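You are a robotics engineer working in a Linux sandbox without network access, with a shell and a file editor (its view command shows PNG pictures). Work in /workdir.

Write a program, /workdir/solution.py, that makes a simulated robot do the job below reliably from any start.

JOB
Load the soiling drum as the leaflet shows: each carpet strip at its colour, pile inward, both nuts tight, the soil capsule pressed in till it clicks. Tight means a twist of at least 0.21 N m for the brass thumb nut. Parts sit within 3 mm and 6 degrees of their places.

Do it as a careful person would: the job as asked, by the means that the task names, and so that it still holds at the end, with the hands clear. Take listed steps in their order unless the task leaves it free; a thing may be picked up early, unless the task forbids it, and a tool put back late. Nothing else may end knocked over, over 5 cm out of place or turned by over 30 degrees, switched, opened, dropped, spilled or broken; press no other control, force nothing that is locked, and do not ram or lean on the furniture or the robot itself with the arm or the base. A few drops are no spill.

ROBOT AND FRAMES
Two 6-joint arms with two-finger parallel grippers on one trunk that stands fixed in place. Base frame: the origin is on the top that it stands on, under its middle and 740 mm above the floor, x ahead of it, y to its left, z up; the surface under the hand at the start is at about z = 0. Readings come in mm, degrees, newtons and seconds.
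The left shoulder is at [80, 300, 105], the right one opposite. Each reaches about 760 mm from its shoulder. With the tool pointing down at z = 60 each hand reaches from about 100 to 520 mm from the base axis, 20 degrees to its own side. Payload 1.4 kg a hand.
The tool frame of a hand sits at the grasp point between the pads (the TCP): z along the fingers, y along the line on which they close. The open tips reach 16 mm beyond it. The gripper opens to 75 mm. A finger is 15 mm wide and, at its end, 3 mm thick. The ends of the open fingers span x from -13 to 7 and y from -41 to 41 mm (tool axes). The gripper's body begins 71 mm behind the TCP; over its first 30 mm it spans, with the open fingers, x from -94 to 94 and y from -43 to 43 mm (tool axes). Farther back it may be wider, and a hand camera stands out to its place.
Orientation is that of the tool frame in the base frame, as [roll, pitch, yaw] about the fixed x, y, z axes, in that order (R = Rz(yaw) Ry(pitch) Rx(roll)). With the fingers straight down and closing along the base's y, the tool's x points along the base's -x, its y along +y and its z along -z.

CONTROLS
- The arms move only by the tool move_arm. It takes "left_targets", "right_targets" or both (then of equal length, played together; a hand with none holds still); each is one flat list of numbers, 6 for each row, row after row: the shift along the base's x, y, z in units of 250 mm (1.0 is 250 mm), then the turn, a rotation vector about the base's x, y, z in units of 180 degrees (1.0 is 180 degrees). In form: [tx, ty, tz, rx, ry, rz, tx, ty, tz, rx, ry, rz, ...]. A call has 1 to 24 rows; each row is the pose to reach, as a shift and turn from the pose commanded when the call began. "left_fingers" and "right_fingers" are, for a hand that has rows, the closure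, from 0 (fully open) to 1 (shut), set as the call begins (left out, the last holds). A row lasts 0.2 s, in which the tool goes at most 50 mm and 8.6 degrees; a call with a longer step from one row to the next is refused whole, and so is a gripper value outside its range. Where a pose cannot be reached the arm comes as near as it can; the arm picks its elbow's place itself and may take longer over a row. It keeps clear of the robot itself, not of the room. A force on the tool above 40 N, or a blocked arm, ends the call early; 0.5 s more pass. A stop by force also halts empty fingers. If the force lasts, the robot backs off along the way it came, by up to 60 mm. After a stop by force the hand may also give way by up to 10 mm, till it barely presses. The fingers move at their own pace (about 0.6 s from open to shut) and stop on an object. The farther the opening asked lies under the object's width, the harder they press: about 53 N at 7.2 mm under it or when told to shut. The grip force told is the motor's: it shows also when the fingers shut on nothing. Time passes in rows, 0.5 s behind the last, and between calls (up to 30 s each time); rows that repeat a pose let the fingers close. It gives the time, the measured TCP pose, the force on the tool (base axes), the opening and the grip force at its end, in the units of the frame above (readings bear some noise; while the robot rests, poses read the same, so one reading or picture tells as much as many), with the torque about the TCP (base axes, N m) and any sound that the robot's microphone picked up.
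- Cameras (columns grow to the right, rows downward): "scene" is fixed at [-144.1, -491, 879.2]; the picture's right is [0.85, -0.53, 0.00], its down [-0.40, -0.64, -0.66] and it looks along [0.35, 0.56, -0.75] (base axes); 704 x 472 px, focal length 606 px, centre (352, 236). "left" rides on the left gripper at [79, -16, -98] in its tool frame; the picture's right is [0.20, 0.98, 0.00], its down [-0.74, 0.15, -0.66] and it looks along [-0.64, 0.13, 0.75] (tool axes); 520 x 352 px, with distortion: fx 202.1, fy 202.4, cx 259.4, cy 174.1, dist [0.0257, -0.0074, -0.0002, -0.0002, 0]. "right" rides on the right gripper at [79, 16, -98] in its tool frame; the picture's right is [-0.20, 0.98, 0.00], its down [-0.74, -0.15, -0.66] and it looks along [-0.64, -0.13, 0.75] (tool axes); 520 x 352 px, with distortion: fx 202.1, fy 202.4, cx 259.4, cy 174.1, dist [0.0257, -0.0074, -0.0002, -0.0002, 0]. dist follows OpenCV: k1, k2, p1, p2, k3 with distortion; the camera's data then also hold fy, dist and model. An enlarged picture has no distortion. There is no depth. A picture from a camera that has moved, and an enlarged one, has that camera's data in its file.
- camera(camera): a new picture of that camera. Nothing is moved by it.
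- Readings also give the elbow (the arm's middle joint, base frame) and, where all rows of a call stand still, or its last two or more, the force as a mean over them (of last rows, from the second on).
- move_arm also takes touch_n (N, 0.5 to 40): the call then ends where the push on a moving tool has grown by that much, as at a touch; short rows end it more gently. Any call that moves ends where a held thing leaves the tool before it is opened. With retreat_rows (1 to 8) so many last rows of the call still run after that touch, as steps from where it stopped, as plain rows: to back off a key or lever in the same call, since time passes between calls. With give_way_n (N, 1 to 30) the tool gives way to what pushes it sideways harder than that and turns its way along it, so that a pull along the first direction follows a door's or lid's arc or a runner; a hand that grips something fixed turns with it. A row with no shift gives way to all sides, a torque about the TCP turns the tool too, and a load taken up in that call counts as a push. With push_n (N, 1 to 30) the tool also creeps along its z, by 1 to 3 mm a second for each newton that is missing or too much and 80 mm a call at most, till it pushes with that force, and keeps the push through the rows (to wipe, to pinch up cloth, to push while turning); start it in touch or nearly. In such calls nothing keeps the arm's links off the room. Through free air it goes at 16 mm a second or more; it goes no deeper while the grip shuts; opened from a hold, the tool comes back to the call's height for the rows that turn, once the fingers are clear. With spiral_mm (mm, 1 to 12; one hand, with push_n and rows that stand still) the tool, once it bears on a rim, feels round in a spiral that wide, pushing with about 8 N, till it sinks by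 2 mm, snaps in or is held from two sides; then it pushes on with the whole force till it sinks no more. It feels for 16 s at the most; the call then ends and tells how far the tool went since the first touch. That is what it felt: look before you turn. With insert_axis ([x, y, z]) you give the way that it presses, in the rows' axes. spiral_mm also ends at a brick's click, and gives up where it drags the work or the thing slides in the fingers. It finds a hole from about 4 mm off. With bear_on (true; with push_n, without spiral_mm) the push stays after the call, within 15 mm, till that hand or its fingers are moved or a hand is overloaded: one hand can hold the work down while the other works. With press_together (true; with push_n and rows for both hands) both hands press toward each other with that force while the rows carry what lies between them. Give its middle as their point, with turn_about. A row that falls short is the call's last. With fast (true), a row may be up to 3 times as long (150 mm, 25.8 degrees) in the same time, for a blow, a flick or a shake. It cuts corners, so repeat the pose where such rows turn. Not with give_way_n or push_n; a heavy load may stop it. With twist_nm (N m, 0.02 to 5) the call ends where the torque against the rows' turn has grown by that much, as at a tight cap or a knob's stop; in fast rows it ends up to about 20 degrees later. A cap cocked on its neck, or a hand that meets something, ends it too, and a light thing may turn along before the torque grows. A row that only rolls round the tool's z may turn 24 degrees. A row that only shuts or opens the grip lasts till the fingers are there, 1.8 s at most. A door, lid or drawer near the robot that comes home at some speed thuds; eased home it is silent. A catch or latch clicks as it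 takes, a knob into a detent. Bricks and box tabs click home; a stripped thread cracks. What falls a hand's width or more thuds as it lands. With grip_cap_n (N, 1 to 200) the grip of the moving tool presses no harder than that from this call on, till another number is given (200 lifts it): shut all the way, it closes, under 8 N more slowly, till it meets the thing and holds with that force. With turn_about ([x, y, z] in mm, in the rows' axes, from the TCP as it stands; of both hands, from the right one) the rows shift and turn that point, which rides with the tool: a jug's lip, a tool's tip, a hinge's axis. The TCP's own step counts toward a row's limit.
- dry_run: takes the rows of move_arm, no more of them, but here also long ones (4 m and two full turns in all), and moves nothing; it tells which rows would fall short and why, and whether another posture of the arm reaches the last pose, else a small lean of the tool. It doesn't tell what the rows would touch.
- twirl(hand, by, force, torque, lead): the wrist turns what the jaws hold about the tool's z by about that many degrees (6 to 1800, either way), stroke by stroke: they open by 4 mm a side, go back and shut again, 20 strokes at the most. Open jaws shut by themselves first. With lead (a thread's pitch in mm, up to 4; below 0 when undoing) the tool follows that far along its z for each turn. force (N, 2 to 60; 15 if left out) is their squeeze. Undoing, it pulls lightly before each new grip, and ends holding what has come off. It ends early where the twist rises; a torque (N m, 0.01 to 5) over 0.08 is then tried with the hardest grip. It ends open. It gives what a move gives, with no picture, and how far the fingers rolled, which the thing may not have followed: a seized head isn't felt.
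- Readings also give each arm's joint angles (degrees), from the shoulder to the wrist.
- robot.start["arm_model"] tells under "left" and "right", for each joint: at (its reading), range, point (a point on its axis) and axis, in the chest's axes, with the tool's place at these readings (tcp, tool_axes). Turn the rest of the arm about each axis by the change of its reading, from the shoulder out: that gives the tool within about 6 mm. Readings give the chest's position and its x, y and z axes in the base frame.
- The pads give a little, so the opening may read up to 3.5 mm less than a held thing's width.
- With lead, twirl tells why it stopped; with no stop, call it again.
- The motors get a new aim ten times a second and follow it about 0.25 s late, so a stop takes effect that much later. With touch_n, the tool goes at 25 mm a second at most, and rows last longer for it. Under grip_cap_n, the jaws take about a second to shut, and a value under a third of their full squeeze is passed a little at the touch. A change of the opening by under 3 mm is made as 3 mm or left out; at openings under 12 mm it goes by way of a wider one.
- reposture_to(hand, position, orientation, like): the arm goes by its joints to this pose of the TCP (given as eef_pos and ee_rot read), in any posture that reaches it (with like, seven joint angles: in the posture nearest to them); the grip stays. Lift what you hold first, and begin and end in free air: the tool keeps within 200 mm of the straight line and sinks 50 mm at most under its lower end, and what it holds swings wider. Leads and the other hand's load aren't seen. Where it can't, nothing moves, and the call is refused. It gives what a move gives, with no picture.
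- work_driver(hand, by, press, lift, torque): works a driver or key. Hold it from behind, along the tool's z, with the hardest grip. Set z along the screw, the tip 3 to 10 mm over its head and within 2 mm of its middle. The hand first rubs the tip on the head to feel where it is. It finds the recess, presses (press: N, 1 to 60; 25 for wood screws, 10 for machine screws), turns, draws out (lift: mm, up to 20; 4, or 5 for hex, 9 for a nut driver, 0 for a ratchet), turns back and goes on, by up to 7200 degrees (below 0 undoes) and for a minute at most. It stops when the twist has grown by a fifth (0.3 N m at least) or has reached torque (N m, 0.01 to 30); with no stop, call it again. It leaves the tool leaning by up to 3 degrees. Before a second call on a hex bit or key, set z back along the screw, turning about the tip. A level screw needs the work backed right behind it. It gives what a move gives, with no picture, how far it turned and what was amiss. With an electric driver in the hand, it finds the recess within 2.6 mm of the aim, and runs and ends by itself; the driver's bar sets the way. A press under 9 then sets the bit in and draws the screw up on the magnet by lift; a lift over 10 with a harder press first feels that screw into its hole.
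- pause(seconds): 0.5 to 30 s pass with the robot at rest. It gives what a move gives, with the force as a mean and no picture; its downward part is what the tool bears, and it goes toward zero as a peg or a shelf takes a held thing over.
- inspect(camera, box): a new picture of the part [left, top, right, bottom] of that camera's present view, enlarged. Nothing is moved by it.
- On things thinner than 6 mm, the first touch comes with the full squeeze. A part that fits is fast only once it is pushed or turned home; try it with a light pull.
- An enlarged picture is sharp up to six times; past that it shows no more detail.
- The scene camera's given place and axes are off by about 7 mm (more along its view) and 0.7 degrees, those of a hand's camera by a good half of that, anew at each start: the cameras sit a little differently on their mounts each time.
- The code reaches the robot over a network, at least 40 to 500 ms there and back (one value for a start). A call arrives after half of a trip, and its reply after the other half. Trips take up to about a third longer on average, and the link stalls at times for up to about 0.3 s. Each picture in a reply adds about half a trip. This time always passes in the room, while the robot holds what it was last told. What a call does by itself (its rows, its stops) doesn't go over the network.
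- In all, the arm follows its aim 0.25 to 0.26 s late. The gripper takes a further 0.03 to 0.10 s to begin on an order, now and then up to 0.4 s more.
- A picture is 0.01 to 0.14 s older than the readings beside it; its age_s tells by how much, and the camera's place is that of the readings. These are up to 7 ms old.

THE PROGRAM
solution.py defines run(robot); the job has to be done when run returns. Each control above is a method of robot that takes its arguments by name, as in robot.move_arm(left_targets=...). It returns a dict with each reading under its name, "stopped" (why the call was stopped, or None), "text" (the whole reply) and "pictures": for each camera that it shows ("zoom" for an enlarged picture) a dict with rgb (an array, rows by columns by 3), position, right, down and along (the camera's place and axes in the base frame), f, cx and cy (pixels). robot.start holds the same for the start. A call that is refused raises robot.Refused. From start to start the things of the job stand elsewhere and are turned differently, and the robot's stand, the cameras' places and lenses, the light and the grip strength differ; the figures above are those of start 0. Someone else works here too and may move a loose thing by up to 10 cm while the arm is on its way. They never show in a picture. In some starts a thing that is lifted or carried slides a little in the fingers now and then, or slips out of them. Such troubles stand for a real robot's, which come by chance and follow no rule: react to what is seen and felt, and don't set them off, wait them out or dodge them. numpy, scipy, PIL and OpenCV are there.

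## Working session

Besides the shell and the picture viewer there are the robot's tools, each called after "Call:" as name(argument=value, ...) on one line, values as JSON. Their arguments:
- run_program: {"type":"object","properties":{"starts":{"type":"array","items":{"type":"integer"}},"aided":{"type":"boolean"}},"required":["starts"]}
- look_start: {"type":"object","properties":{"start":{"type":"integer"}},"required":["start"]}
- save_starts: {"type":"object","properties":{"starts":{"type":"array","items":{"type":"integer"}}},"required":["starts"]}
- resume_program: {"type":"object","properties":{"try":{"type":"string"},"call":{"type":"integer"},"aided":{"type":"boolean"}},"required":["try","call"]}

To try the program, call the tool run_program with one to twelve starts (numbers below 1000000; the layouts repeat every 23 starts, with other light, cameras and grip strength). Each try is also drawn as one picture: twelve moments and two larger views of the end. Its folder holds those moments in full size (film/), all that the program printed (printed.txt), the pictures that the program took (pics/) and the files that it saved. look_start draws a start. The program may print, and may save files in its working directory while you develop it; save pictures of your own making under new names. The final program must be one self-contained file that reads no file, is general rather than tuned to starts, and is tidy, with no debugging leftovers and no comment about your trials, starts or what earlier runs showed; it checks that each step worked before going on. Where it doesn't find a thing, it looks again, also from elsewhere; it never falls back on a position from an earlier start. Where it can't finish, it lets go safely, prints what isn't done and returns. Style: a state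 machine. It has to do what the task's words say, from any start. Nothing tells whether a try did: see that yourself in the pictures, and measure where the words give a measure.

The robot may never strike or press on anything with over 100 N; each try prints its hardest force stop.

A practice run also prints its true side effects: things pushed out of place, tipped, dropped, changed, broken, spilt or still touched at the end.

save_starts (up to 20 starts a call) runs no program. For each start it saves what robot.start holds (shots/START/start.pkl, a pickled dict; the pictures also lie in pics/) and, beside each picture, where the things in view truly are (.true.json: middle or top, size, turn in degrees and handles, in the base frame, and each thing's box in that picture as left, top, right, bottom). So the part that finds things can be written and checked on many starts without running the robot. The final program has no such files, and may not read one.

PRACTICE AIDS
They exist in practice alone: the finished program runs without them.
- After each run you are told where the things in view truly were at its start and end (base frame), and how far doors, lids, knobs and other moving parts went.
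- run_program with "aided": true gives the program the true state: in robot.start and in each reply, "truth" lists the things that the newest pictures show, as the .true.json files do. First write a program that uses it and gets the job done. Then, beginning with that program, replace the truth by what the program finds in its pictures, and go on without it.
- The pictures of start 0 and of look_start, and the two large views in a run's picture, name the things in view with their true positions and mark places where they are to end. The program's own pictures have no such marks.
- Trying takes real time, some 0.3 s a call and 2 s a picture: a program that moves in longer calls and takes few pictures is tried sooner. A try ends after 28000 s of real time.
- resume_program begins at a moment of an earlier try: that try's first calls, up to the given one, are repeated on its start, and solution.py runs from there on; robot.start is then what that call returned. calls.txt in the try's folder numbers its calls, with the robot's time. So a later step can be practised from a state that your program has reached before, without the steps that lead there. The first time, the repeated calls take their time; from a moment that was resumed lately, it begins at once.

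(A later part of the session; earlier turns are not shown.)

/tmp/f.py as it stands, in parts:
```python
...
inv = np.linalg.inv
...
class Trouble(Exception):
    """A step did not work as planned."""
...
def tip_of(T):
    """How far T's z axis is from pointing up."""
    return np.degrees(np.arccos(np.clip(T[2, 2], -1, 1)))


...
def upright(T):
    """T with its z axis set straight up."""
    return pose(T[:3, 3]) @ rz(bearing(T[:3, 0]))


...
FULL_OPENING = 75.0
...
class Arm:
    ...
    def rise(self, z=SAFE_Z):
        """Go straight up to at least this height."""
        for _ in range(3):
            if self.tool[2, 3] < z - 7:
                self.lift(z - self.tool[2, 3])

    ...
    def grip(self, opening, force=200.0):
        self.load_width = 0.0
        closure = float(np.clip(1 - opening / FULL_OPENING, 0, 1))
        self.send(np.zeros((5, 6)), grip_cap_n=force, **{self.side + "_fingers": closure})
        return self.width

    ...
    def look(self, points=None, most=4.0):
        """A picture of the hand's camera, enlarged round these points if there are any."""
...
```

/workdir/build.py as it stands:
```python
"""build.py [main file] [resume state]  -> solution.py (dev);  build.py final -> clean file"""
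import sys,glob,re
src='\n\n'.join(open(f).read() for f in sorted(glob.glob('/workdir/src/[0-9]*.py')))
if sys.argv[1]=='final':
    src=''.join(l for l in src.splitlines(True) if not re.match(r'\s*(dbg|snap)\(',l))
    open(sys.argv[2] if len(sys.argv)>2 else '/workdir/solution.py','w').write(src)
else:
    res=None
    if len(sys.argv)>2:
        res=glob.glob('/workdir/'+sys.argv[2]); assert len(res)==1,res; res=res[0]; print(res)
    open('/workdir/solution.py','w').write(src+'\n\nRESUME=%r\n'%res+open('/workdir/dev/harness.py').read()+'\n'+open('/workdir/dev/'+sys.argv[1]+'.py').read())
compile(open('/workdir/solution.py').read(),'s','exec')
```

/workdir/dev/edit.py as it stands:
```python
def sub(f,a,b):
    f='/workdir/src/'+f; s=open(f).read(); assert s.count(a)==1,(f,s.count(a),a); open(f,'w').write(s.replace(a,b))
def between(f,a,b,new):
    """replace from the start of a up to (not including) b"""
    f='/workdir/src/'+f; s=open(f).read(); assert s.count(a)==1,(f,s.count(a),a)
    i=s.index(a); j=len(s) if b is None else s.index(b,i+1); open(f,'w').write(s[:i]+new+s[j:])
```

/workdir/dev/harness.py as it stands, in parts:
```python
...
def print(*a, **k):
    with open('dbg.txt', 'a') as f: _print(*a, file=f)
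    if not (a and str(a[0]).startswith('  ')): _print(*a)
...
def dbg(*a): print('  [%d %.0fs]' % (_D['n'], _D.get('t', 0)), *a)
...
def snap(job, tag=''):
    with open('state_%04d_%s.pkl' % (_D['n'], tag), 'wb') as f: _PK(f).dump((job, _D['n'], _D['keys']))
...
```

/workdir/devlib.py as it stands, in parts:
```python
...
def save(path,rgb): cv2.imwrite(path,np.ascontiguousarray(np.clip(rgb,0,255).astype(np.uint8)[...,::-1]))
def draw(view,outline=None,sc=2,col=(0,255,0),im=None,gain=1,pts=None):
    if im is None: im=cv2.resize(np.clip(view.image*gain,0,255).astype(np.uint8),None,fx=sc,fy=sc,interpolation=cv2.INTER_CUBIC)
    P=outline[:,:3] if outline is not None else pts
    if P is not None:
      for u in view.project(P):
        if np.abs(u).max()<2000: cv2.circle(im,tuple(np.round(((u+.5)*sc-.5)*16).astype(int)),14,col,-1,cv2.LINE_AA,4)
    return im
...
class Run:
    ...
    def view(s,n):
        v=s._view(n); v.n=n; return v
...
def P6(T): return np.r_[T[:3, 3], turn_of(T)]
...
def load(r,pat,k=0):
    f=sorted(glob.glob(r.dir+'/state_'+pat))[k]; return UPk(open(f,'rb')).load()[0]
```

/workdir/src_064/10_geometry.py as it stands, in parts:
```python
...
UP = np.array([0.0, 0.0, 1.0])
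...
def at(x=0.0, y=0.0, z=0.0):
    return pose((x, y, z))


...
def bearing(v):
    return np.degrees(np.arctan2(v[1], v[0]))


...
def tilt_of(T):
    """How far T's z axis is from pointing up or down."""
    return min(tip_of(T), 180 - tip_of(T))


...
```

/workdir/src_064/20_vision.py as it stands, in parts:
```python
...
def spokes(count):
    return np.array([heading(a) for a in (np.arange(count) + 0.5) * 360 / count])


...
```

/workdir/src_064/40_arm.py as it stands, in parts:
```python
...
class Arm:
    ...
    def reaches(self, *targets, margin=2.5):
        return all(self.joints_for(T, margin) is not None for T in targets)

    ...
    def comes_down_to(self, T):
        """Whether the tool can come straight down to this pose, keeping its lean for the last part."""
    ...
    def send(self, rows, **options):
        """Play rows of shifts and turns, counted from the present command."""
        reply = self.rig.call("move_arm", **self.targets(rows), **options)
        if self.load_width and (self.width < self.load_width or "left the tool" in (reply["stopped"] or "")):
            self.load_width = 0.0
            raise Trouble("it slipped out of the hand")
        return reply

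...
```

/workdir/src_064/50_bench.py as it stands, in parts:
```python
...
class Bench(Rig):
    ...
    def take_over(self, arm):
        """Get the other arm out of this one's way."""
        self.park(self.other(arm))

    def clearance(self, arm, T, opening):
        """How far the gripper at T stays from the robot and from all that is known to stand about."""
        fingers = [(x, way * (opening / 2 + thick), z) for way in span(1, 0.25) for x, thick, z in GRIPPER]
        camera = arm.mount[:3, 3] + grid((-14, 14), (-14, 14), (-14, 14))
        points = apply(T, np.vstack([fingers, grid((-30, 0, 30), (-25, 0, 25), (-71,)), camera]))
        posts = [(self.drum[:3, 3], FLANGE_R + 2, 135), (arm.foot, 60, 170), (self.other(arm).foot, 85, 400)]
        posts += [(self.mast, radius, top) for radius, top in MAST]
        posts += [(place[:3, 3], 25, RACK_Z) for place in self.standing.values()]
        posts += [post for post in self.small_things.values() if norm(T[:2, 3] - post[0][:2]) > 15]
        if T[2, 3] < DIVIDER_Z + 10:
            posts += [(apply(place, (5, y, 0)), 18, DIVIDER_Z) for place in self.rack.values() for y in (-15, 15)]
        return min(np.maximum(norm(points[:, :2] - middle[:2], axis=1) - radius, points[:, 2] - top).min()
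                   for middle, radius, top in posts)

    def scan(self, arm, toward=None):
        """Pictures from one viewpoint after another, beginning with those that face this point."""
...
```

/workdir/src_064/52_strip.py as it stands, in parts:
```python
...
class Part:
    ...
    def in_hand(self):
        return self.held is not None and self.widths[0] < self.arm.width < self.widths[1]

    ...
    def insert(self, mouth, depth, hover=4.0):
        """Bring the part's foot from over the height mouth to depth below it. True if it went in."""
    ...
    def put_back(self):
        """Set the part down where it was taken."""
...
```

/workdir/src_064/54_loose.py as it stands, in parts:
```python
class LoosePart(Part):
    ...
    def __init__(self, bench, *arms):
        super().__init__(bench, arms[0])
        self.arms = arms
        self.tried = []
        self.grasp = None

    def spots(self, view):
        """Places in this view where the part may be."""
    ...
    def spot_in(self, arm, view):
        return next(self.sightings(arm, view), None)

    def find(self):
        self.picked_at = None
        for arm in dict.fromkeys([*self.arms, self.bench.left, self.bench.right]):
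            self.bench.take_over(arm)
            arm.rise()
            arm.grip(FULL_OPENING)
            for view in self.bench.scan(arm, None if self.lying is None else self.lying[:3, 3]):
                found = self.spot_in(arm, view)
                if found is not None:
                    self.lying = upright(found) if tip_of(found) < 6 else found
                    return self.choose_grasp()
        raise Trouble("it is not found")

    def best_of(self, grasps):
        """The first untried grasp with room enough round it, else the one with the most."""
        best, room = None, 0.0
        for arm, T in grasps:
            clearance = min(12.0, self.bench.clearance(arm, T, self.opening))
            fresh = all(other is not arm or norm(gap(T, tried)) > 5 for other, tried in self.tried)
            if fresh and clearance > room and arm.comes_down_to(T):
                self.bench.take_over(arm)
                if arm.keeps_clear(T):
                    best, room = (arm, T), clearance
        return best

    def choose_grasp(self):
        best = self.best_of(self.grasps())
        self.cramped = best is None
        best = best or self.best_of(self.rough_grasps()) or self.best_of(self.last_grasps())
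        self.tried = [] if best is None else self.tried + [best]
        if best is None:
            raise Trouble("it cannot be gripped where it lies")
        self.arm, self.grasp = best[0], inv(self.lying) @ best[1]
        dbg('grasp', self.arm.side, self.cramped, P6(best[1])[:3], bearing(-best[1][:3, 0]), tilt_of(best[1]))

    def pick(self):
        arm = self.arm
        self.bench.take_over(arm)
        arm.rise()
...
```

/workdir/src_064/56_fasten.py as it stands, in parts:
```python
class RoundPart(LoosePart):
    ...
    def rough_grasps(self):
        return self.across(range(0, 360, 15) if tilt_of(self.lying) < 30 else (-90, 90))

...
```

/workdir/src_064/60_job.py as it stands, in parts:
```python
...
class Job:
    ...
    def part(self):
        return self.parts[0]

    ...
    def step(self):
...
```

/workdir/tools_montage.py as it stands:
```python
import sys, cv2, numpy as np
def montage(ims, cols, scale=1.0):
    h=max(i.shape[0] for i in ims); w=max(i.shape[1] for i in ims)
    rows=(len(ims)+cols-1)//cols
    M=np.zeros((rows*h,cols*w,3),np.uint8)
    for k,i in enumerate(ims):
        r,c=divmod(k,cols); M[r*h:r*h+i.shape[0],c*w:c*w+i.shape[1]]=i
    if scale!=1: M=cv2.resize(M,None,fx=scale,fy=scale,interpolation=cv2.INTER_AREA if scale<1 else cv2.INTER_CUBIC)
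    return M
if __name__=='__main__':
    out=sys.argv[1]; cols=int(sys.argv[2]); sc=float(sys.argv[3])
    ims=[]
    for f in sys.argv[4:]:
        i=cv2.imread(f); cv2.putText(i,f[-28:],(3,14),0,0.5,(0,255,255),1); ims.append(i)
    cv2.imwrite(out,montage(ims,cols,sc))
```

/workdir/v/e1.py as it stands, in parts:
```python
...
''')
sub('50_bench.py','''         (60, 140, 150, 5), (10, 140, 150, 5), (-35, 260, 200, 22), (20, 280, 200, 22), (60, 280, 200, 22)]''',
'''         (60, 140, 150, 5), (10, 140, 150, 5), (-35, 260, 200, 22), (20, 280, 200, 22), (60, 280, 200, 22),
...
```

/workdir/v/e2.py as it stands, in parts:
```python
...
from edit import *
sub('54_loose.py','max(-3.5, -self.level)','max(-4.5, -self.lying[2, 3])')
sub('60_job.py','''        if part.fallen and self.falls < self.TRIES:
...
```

View /workdir/start0/pics/000_scene.png

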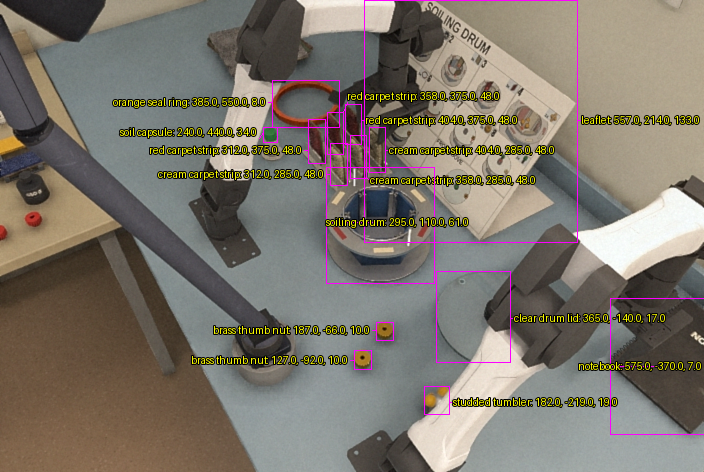

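```bash
cd /workdir && grep -c "tumbler, find" runs/0[3-6]*/printed.txt | grep -v ":0"; awk '{print $1,$2,$4}' runs/064_start222/calls.txt | sed -n 205,345p | tr '\n' ';' | sed 's/move_arm/m/g; s/inspect/i/g; s/camera/C/g'; echo; ls runs/064_start222/pics | sed -n 100,190p | grep png | tr '\n' ' '; sed -n '/def reaches/,/def comes_down_to/p' src/40_arm.py
```

```text
runs/049_start402/printed.txt:3
runs/049_start403/printed.txt:6
runs/064_start222/printed.txt:6
205 302.9 m;206 303.0 i;207 303.2 i;208 304.2 m;209 306.2 m;210 308.4 m;211 308.5 C;212 308.6 i;213 310.0 pause;214 311.2 m;215 312.8 m;216 314.4 m;217 314.4 C;218 314.5 i;219 315.9 pause;220 317.1 m;221 318.7 m;222 319.7 m;223 319.8 C;224 319.9 i;225 321.2 pause;226 322.4 m;227 324.0 m;228 325.0 m;229 325.1 C;230 325.2 i;231 326.6 pause;232 327.8 m;233 329.3 m;234 330.4 m;235 330.4 C;236 330.5 i;237 331.9 pause;238 333.1 m;239 334.6 m;240 335.7 m;241 335.7 C;242 335.8 i;243 337.2 pause;244 338.4 m;245 340.0 m;246 341.0 m;247 341.0 C;248 341.1 i;249 344.4 m;250 344.6 dry_run;251 347.7 m;252 347.8 C;253 347.9 dry_run;254 348.9 m;255 351.3 m;256 353.1 m;257 354.7 m;258 354.7 i;259 356.0 m;260 356.0 i;261 357.1 m;262 358.6 m;263 360.4 m;264 361.4 m;265 363.4 m;266 365.8 m;267 368.0 m;268 370.8 m;269 372.6 m;270 373.9 m;271 375.7 m;272 378.9 m;273 380.5 m;274 383.5 m;275 383.5 C;276 383.6 i;277 384.1 dry_run;278 387.0 m;279 388.8 m;280 390.3 m;281 390.4 i;282 391.6 m;283 391.7 i;284 392.7 m;285 394.3 m;286 395.3 m;287 396.2 m;288 398.0 m;289 399.0 m;290 401.3 m;291 403.9 m;292 405.3 m;293 405.3 i;294 405.5 i;295 406.8 m;296 407.8 m;297 411.0 m;298 411.1 C;299 412.2 m;300 412.2 C;301 413.9 m;302 415.3 m;303 416.7 m;304 418.2 m;305 418.3 i;306 418.5 i;307 420.5 m;308 422.3 m;309 422.3 C;310 424.4 m;311 424.4 C;312 424.5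 i;313 424.9 dry_run;314 427.3 m;315 429.1 m;316 430.8 m;317 430.9 i;318 432.3 m;319 432.4 i;320 433.4 m;321 434.4 m;322 435.8 m;323 436.7 m;324 437.7 m;325 439.5 m;326 440.4 m;327 442.9 m;328 446.4 m;329 446.5 i;330 446.7 C;331 448.2 m;332 449.1 m;333 450.5 m;334 451.5 m;335 452.4 m;336 452.5 i;337 452.7 C;338 454.2 m;339 455.2 m;340 456.1 m;341 457.5 m;342 462.9 m;343 464.6 m;344 466.0 m;345 467.2 m;
241_zoom.png 242_zoom.png 247_left.png 248_zoom.png 253_left.png 254_zoom.png 259_left.png 260_zoom.png 266_left.png 267_zoom.png 272_left.png 273_zoom.png 278_left.png 279_zoom.png 284_left.png 285_zoom.png 290_right.png 296_zoom.png 298_zoom.png 315_left.png 316_zoom.png 321_zoom.png 323_zoom.png 334_zoom.png 335_zoom.png 339_left.png 341_left.png 346_zoom.png 347_zoom.png 350_left.png 352_left.png 353_zoom.png 359_zoom.png 361_zoom.png 371_zoom.png 372_left.png 379_zoom.png 380_left.png 391_zoom.png 396_right.png 397_zoom.png 402_right.png 404_right.png 409_right.png 412_zoom.png 419_zoom.png     def reaches(self, *targets, margin=2.5):
        return all(self.joints_for(T, margin) is not None for T in targets)

    def azimuth(self, point):
        return bearing(np.asarray(point) - self.foot)

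    def leaned(self, point, yaw, lean):
        """The pose at point with the fingers down, turned by yaw, leaning away from the shoulder."""
        return pose(point, -lean * heading(self.azimuth(point) + 90)) @ rz(yaw) @ FINGERS_DOWN

    def station(self, inward, radius, z, lean):
        """A pose at this radius from the foot, swung toward the other arm by inward."""
        yaw = -inward * np.sign(self.foot[1])
        return self.leaned(self.foot + radius * heading(yaw) + UP * z, yaw, lean)

    def eased(self, T, pivot=None, margin=3.0):
        """T with as little extra lean, about the pivot, as the wrist needs."""
        pivot = T[:3, 3] if pivot is None else pivot
        for lean in [*range(8), *range(8, 61, 3)]:
            leaning = pose(pivot, -lean * heading(self.azimuth(pivot) + 90)) @ pose(-pivot) @ T
            if self.reaches(leaning, margin=margin):
                return leaning
        raise OutOfReach("a place is out of the %s arm's reach" % self.side)

    def raised(self, T, z):
        return self.eased(at(z=z - T[2, 3]) @ T)

    def highest(self, T, z):
        """T raised to the height z, or as near to that as the wrist allows."""
        for height in np.arange(z, T[2, 3], -15):
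            with contextlib.suppress(OutOfReach):
                return self.raised(T, height)
        return T

    def drawn_in(self, radius):
        """The tool's pose, brought in to this distance from the foot."""
        out = (self.tool[:3, 3] - self.foot) * (1, 1, 0)
        return self.eased(pose(unit(out) * min(0, radius - norm(out))) @ self.tool)

    def comes_down_to(self, T):
```

View /workdir/runs/064_start222/film.png

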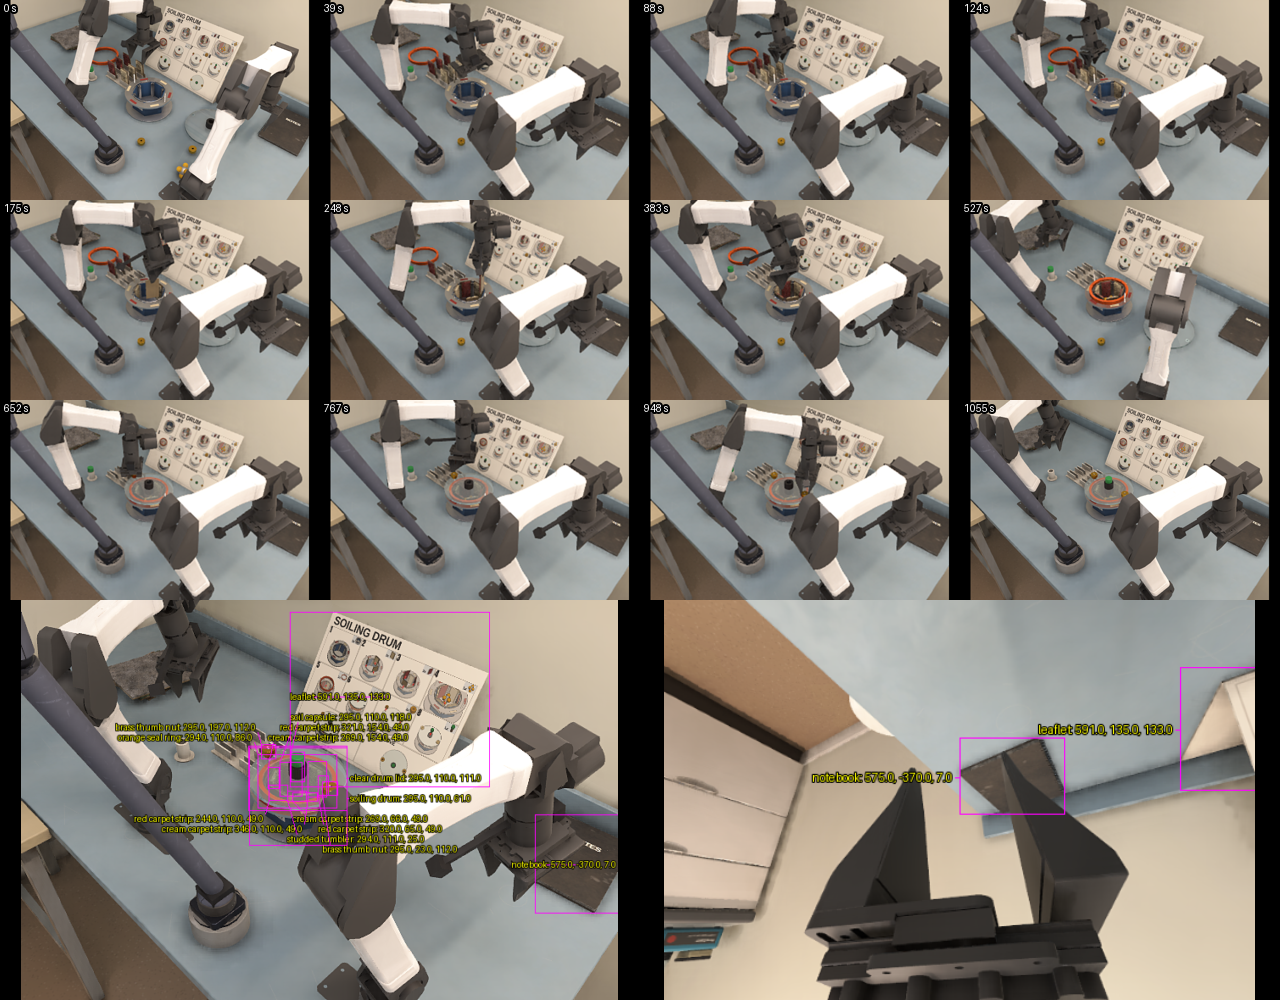

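```bash
cd /workdir && cat > dev/tumonly.py <<'E'
def main(job):
    while job.state!='end':
        if job.parts and isinstance(job.part,Strip):
            job.parts=[p for p in job.parts if isinstance(p,Tumbler)]
        if job.state=='place' or job.failures>2:
            snap(job,'last'); print('DONE',job.state,job.failures)
            if job.part.in_hand(): job.part.put_back()
            return
        job.step()
E
python3 build.py tumonly
```

```text
(no output)
```

Call:
run_program(starts=[222,228], aided=true)

```text
start 222: the program ran to its end; ended at 89 s after 60 calls; force stops 0; side effects: none; picture: runs/065_start222/film.png
truly, at the start (base frame, mm): cream carpet strip middle [312.0, 285.0, 48.0], turned -90.0 degrees; red carpet strip middle [312.0, 375.0, 48.0], turned -90.0 degrees; cream carpet strip middle [358.0, 285.0, 48.0], turned -90.0 degrees; red carpet strip middle [358.0, 375.0, 48.0], turned -90.0 degrees; cream carpet strip middle [404.0, 285.0, 48.0], turned -90.0 degrees; red carpet strip middle [404.0, 375.0, 48.0], turned -90.0 degrees; studded tumbler middle [138.0, -210.0, 19.0], turned -88.0 degrees; orange seal ring middle [393.0, 552.0, 8.0], turned -96.0 degrees; clear drum lid middle [375.0, -149.0, 17.0], turned -92.0 degrees; brass thumb nut middle [129.0, -18.0, 10.0], turned -54.0 degrees; brass thumb nut middle [232.0, -174.0, 10.0], turned -112.0 degrees; soil capsule middle [240.0, 440.0, 34.0], turned -90.0 degrees; notebook middle [575.0, -370.0, 7.0], turned -86.0 degrees; soiling drum middle [295.0, 110.0, 61.0], turned -90.0 degrees; leaflet middle [591.0, 135.0, 133.0], turned -90.0 degrees
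truly, at the end (base frame, mm): cream carpet strip middle [312.0, 285.0, 48.0], turned -90.0 degrees; red carpet strip middle [312.0, 375.0, 48.0], turned -90.0 degrees; cream carpet strip middle [358.0, 285.0, 48.0], turned -90.0 degrees; red carpet strip middle [358.0, 375.0, 48.0], turned -90.0 degrees; cream carpet strip middle [404.0, 285.0, 48.0], turned -90.0 degrees; red carpet strip middle [404.0, 375.0, 48.0], turned -90.0 degrees; studded tumbler middle [138.0, -210.0, 19.0], turned -88.0 degrees; orange seal ring middle [393.0, 552.0, 8.0], turned -96.0 degrees; clear drum lid middle [375.0, -149.0, 17.0], turned -92.0 degrees; brass thumb nut middle [129.0, -18.0, 10.0], turned -54.0 degrees; brass thumb nut middle [232.0, -174.0, 10.0], turned -112.0 degrees; soil capsule middle [240.0, 440.0, 34.0], turned -90.0 degrees; soiling drum middle [295.0, 110.0, 61.0], turned -90.0 degrees; notebook middle [575.0, -370.0, 7.0], turned -86.0 degrees; leaflet middle [591.0, 135.0, 133.0], turned -90.0 degrees
tumbler, find: it cannot be gripped where it lies
tumbler, find: it cannot be gripped where it lies
tumbler, find: it cannot be gripped where it lies
DONE recover 3
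real 130 s cpu 9 s calls 60 robot 89 s

start 228: the program ran to its end; ended at 155 s after 101 calls; force stops 0; side effects: none; picture: runs/065_start228/film.png
truly, at the start (base frame, mm): cream carpet strip middle [312.0, 285.0, 48.0], turned -90.0 degrees; red carpet strip middle [312.0, 375.0, 48.0], turned -90.0 degrees; cream carpet strip middle [358.0, 285.0, 48.0], turned -90.0 degrees; red carpet strip middle [358.0, 375.0, 48.0], turned -90.0 degrees; cream carpet strip middle [404.0, 285.0, 48.0], turned -90.0 degrees; red carpet strip middle [404.0, 375.0, 48.0], turned -90.0 degrees; studded tumbler middle [137.0, -224.0, 19.0], turned -91.0 degrees; orange seal ring middle [389.0, 564.0, 8.0], turned -94.0 degrees; clear drum lid middle [365.0, -140.0, 17.0], turned -90.0 degrees; brass thumb nut middle [156.0, -25.0, 10.0], turned -57.0 degrees; brass thumb nut middle [108.0, -109.0, 10.0], turned -98.0 degrees; soil capsule middle [240.0, 440.0, 34.0], turned -90.0 degrees; notebook middle [575.0, -370.0, 7.0], turned -86.0 degrees; soiling drum middle [295.0, 110.0, 61.0], turned -90.0 degrees; leaflet middle [584.0, 117.0, 133.0], turned -88.0 degrees
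truly, at the end (base frame, mm): cream carpet strip middle [312.0, 285.0, 48.0], turned -90.0 degrees; studded tumbler middle [177.0, -158.0, 19.0], turned -47.0 degrees; orange seal ring middle [389.0, 564.0, 8.0], turned -94.0 degrees; clear drum lid middle [365.0, -140.0, 17.0], turned -90.0 degrees; brass thumb nut middle [156.0, -25.0, 10.0], turned -57.0 degrees; brass thumb nut middle [108.0, -109.0, 10.0], turned -98.0 degrees; soil capsule middle [240.0, 440.0, 34.0], turned -90.0 degrees; soiling drum middle [295.0, 110.0, 61.0], turned -90.0 degrees; notebook middle [575.0, -370.0, 7.0], turned -86.0 degrees
DONE place 1
real 228 s cpu 14 s calls 101 robot 155 s
```

```bash
cd /workdir && grep -v "every row\|would fall\|stops so far\|ways\|drum \|stopped" runs/065_start222/dbg.txt | cut -c1-170 | tail -14;  grep "grasp\|place\|fit tum\|take" runs/065_start228/dbg.txt | cut -c1-170; sed -n '/^def load/,$p' devlib.py | head -12; cat > dev/t222.py <<'E'
import sys; sys.path.insert(0,'.')
from devlib import *
r=Run('065_start222'); job=load(r,'*last*',0)
job=job[0] if isinstance(job,tuple) else job
p=job.part; b=job.bench
print(P6(p.lying),b.left.foot,b.right.foot,b.drum[:3,3])
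rows=[]
for arm,T in p.rough_grasps():
    c=b.clearance(arm,T,p.opening); re_=arm.reaches(T,at(z=18)@T,margin=3); cd=arm.comes_down_to(T)
    if re_ and c>-25: rows.append((c,arm.side,round(bearing(-T[:3,0])),round(tilt_of(T)),re_,cd))
for x in sorted(rows,reverse=True)[:25]: print(x)
E
python3 dev/t222.py
```

```text
  [44 74s] mast [15.45 -3.46] [ -3.39 -18.57  -3.33   0.04  -0.02  -0.  ] 45 0.61
  [44 74s] == find tumbler
  [48 77s] fit tumbler [ 127.38 -224.03   -0.98    0.      0.06   14.24] [ 0.87 -0.14 -0.98] 52 0.96
tumbler, find: it cannot be gripped where it lies
  [48 77s] == recover tumbler
  [50 80s] == find tumbler
  [54 83s] fit tumbler [ 126.52 -224.4     0.16   -0.1    -0.01   14.07] [0.57 0.98 0.16] 51 0.91
tumbler, find: it cannot be gripped where it lies
  [54 83s] == recover tumbler
  [56 86s] == find tumbler
  [60 89s] fit tumbler [ 126.75 -224.29   -0.13   -0.07    0.09   14.21] [ 0.54  0.05 -0.13] 53 0.95
tumbler, find: it cannot be gripped where it lies
DONE recover 3
real 130 s cpu 9 s calls 60 robot 89 s
  [51 84s] fit tumbler [ 134.54 -237.11   -0.46    0.      0.08   13.17] [ 0.13  1.08 -0.46] 53 0.87
  [57 87s] grasp right True [ 128.27 -237.46   41.59] 3.174376739394851 0.0
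  [60 92s] place [ 174.75 -172.     42.05]
  [65 99s] fit tumbler [ 135.04 -234.29   -0.49   -0.16    0.03   13.93] [ 1.13  2.63 -0.03] 50 0.98
  [67 101s] fit tumbler [ 135.11 -233.67   -0.02   -0.18    0.07   13.69] [0.22 0.58 0.47] 53 0.9
  [70 105s] take tumbler 41.8 [-0.02 -0.31 -0.4  -0.4  -0.07 -0.08]
  [83 128s] fit tumbler [ 177.83 -172.02    0.05    0.     -0.05  -61.9 ] [0.53 1.   0.05] 55 0.87
  [84 128s] grasp left False [ 180.19 -172.1    41.11] -1.9032797628681757 23.0
  [88 135s] fit tumbler [ 178.73 -168.45    0.75   -0.06    0.11  -61.94] [-2.72  2.48  0.7 ] 54 0.96
  [90 137s] fit tumbler [ 178.38 -168.41    1.06   -0.14    0.17  -61.93] [-0.2  -0.3   0.31] 41 0.93
  [94 142s] take tumbler 42.0 [-0.25  1.   -0.08 -0.18  0.13  0.12]
DONE place 1
def load(r,pat,k=0):
    f=sorted(glob.glob(r.dir+'/state_'+pat))[k]; return UPk(open(f,'rb')).load()[0]
[ 126.75 -224.29   -0.13    0.      0.     14.21] [ 85.35 297.47   0.  ] [  65.15 -304.38    0.  ] [300.   91.5   0. ]
(np.float64(-0.8483312890564036), 'right', 4, 0, True, True)
(np.float64(-3.586769361411868), 'right', 14, 0, True, True)
(np.float64(-4.172062998530677), 'right', -6, 0, True, True)
(np.float64(-6.123200128334815), 'right', 114, 0, True, True)
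(np.float64(-6.845603283101035), 'right', -16, 0, True, True)
(np.float64(-7.689714072151048), 'right', 144, 0, True, False)
(np.float64(-7.888197412802434), 'right', 144, 24, True, False)
(np.float64(-8.690794381434522), 'right', -36, 12, True, True)
(np.float64(-8.71675774059932), 'right', 104, 0, True, True)
(np.float64(-8.730965205876707), 'right', -26, 0, True, True)
(np.float64(-9.113726964123693), 'right', 134, 12, True, True)
(np.float64(-9.24849722400171), 'right', -46, 0, True, False)
(np.float64(-9.34203470450963), 'right', -46, 24, True, False)
(np.float64(-9.658684218661293), 'right', 104, 12, True, True)
(np.float64(-9.865592776229555), 'right', -36, 24, True, False)
(np.float64(-9.891568211972093), 'right', -36, 0, True, False)
(np.float64(-9.983567557534037), 'right', 144, 12, True, True)
(np.float64(-10.267745011567108), 'right', 154, 12, True, True)
(np.float64(-10.859985291392292), 'right', -46, 12, True, True)
(np.float64(-10.89424665115611), 'right', -26, 24, True, False)
(np.float64(-10.974250253864334), 'right', 134, 24, True, False)
(np.float64(-10.984633829472756), 'right', 134, 0, True, False)
(np.float64(-11.051261009850187), 'right', 124, 0, True, True)
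(np.float64(-11.80017878857523), 'right', 24, 0, True, True)
(np.float64(-11.969664661655642), 'right', -26, 12, True, True)
```

```bash
cd /workdir && rm -f v/a.png && cat > dev/t222b.py <<'E'
import sys; sys.path.insert(0,'.')
from devlib import *
r=Run('065_start222'); job=load(r,'*last*',0); b=job.bench
ims=[]
ns=[n for n in r.meta if n in r.files and 'zoom' not in r.files[n]]
print(ns, b.mast, b.right.foot, b.right.root, b.left.root)
v=r.view(ns[-1])
ring=lambda c,rad,z: c*(1,1,0)+spokes(60)*rad+UP*z
im=draw(v,pts=np.vstack([ring(b.right.foot,60,z) for z in (0,60)]),sc=2)
im=draw(v,pts=np.vstack([ring(b.mast+b.right.root*(1,1,0),40,z) for z in (0,60)]),im=im,sc=2,col=(255,0,255))
r2=Run('065_start228'); j2=load(r2,'*last*',0); b2=j2.bench
ns=[n for n in r2.meta if n in r2.files and 'zoom' not in r2.files[n] and 'left' in r2.files[n] and n<52]
v=r2.view(ns[-1]); print(b2.mast,b2.right.foot,b2.left.foot,b2.drum[:3,3])
im2=draw(v,pts=np.vstack([ring(b2.right.foot,60,z) for z in (0,60)]),sc=2)
im2=draw(v,pts=np.vstack([ring(b2.mast+b2.right.root*(1,1,0),40,z) for z in (0,60)]),im=im2,sc=2,col=(255,0,255))
save('v/a.png',np.vstack([im[:520],im2[:520]]))
E
python3 dev/t222b.py; grep -n "def foot" -B1 -A5 src/40_arm.py; grep -n "self.root" src/*.py
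```

```text
[20, 22, 34, 44, 47, 53, 59] [ -3.39 -18.57  -3.33] [  65.15 -304.38    0.  ] [  59.8 -300.     0. ] [ 59.8 300.    0. ]
[ -2.85 -11.55  -1.2 ] [  50.91 -309.11    0.  ] [ 67.02 294.44   0.  ] [295.12  99.32   0.  ]
102-    @property
103:    def foot(self):
104-        return self.root + self.terms[6:9] * (1, 1, 0)
105-
106-    @property
107-    def tool(self):
108-        return self.fix @ self.model(self.q[None], self.play)[0][0]
src/40_arm.py:63:        self.root = self.chain.points[0] * (1, 1, 0)
src/40_arm.py:94:        stand = pose(self.root + terms[6:9], terms[9:12]) @ pose(-self.root)
src/40_arm.py:104:        return self.root + self.terms[6:9] * (1, 1, 0)
```

View /workdir/v/a.png

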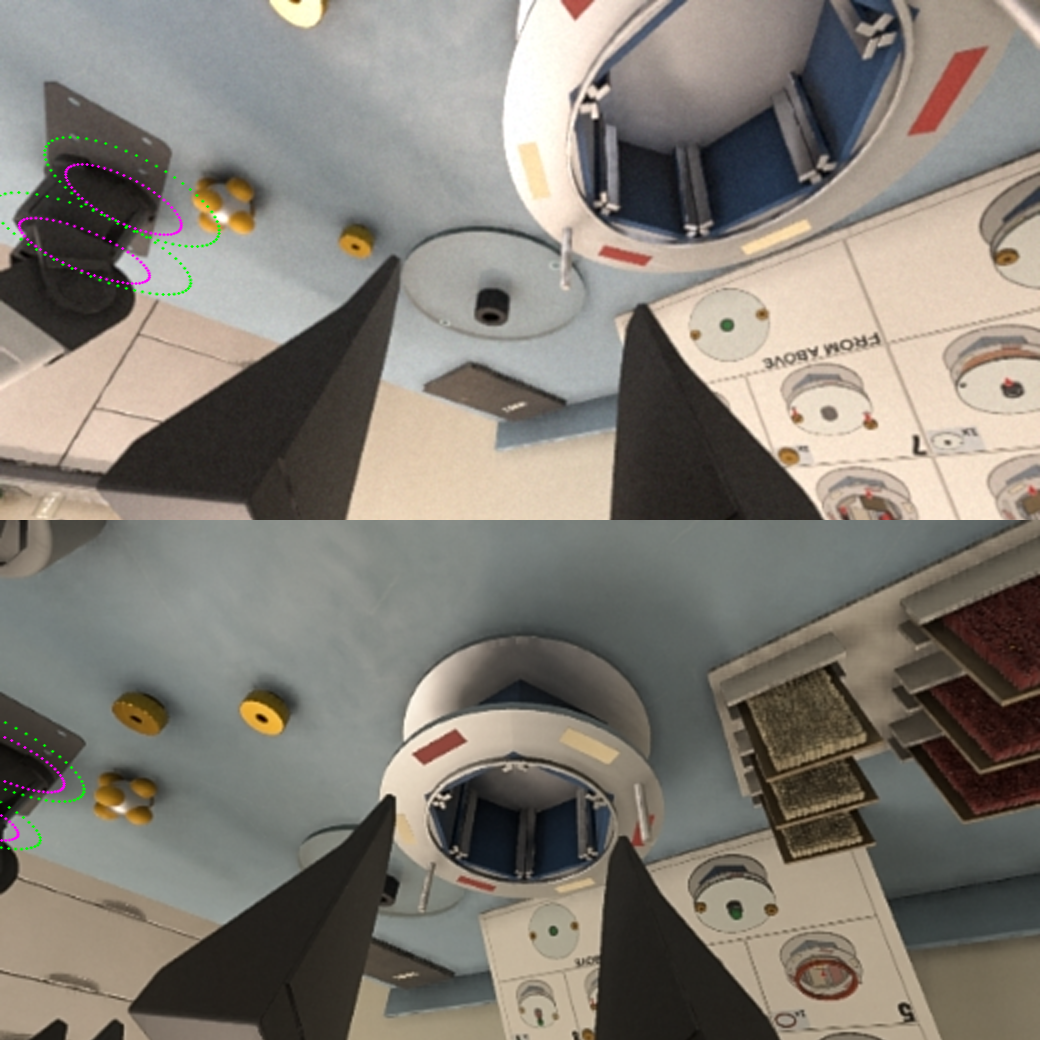

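```bash
cd /workdir && grep -c "^tumbler, \(check\|mend\)" runs/0[4-6]*/printed.txt | grep -v ":0" | tr '\n' ' '; echo; grep -h "^tumbler, mend" runs/0[4-6]*/printed.txt | sort | uniq -c; python3 - <<'E'
import sys; sys.path.insert(0,'dev')
from edit import *
between('54_loose.py','    def find(self):','    def best_of(self, grasps):','''    def find(self):
        """Where one hand's view shows no way to grip the part, the other hand has a look."""
        self.picked_at, trouble = None, "it is not found"
        for arm in dict.fromkeys([*self.arms, self.bench.left, self.bench.right]):
            self.bench.take_over(arm)
            arm.rise()
            arm.grip(FULL_OPENING)
            for view in self.bench.scan(arm, None if self.lying is None else self.lying[:3, 3]):
                found = self.spot_in(arm, view)
                if found is not None:
                    self.lying = upright(found) if tip_of(found) < 6 else found
                    if self.choose_grasp():
                        return
                    trouble = "it cannot be gripped where it lies"
                    break
        raise Trouble(trouble)

''')
sub('54_loose.py','self.bench.clearance(arm, T, self.opening))','self.bench.clearance(arm, T, self.opening, self.slack))')
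sub('54_loose.py','''    def choose_grasp(self):
''','''    def choose_grasp(self):
        """True if there is one. If not, the arm's own foot, which is known only roughly, gets a narrower berth."""
''')
sub('54_loose.py','''        self.tried = [] if best is None else self.tried + [best]
        if best is None:
            raise Trouble("it cannot be gripped where it lies")
        self.arm, self.grasp = best[0], inv(self.lying) @ best[1]
        dbg('grasp', self.arm.side, self.cramped, P6(best[1])[:3], bearing(-best[1][:3, 0]), tilt_of(best[1]))
''','''        if best is None:
            self.tried, self.slack = [], min(self.slack + 6, 18)
            return False
        self.tried.append(best)
        self.arm, self.grasp = best[0], inv(self.lying) @ best[1]
        dbg('grasp', self.arm.side, self.cramped, P6(best[1])[:3], bearing(-best[1][:3, 0]), tilt_of(best[1]), self.slack, self.bench.clearance(*best, self.opening))
        return True
''')
sub('54_loose.py','''        self.tried = []
        self.grasp = None
''','''        self.tried = []
        self.slack = 0
        self.grasp = None
''')
sub('50_bench.py','def clearance(self, arm, T, opening):','def clearance(self, arm, T, opening, slack=0):')
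sub('50_bench.py','(arm.foot, 60, 170)','(arm.foot, 60 - slack, 170)')
E
grep -n "choose_grasp\|\.tried" src/*.py; python3 build.py final /tmp/f.py && python3 dev/lint.py /tmp/f.py; awk 'length>120' /tmp/f.py; sed -i 's/job.failures>2/job.failures>5/' dev/tumonly.py; python3 build.py tumonly; python3 -c "print([s for s in range(500,800) if s%23==21][:8],[s for s in range(500,800) if s%23==15][:4])"
```

```text
runs/048_start3/printed.txt:1 runs/049_start400/printed.txt:1 runs/049_start401/printed.txt:1 runs/049_start402/printed.txt:1 runs/049_start403/printed.txt:1 runs/049_start404/printed.txt:1 runs/049_start405/printed.txt:1 runs/049_start406/printed.txt:1 runs/049_start407/printed.txt:1 runs/049_start408/printed.txt:1 runs/049_start409/printed.txt:1 runs/057_start206/printed.txt:2 runs/060_start455/printed.txt:1 runs/063_start478/printed.txt:1 
src/54_loose.py:17:        self.tried = []
src/54_loose.py:78:                    if self.choose_grasp():
src/54_loose.py:89:            fresh = all(other is not arm or norm(gap(T, tried)) > 5 for other, tried in self.tried)
src/54_loose.py:96:    def choose_grasp(self):
src/54_loose.py:102:            self.tried, self.slack = [], min(self.slack + 6, 18)
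src/54_loose.py:104:        self.tried.append(best)
unused local spots 1410 {'view'}
2449 lines
[504, 527, 550, 573, 596, 619, 642, 665] [521, 544, 567, 590]
```

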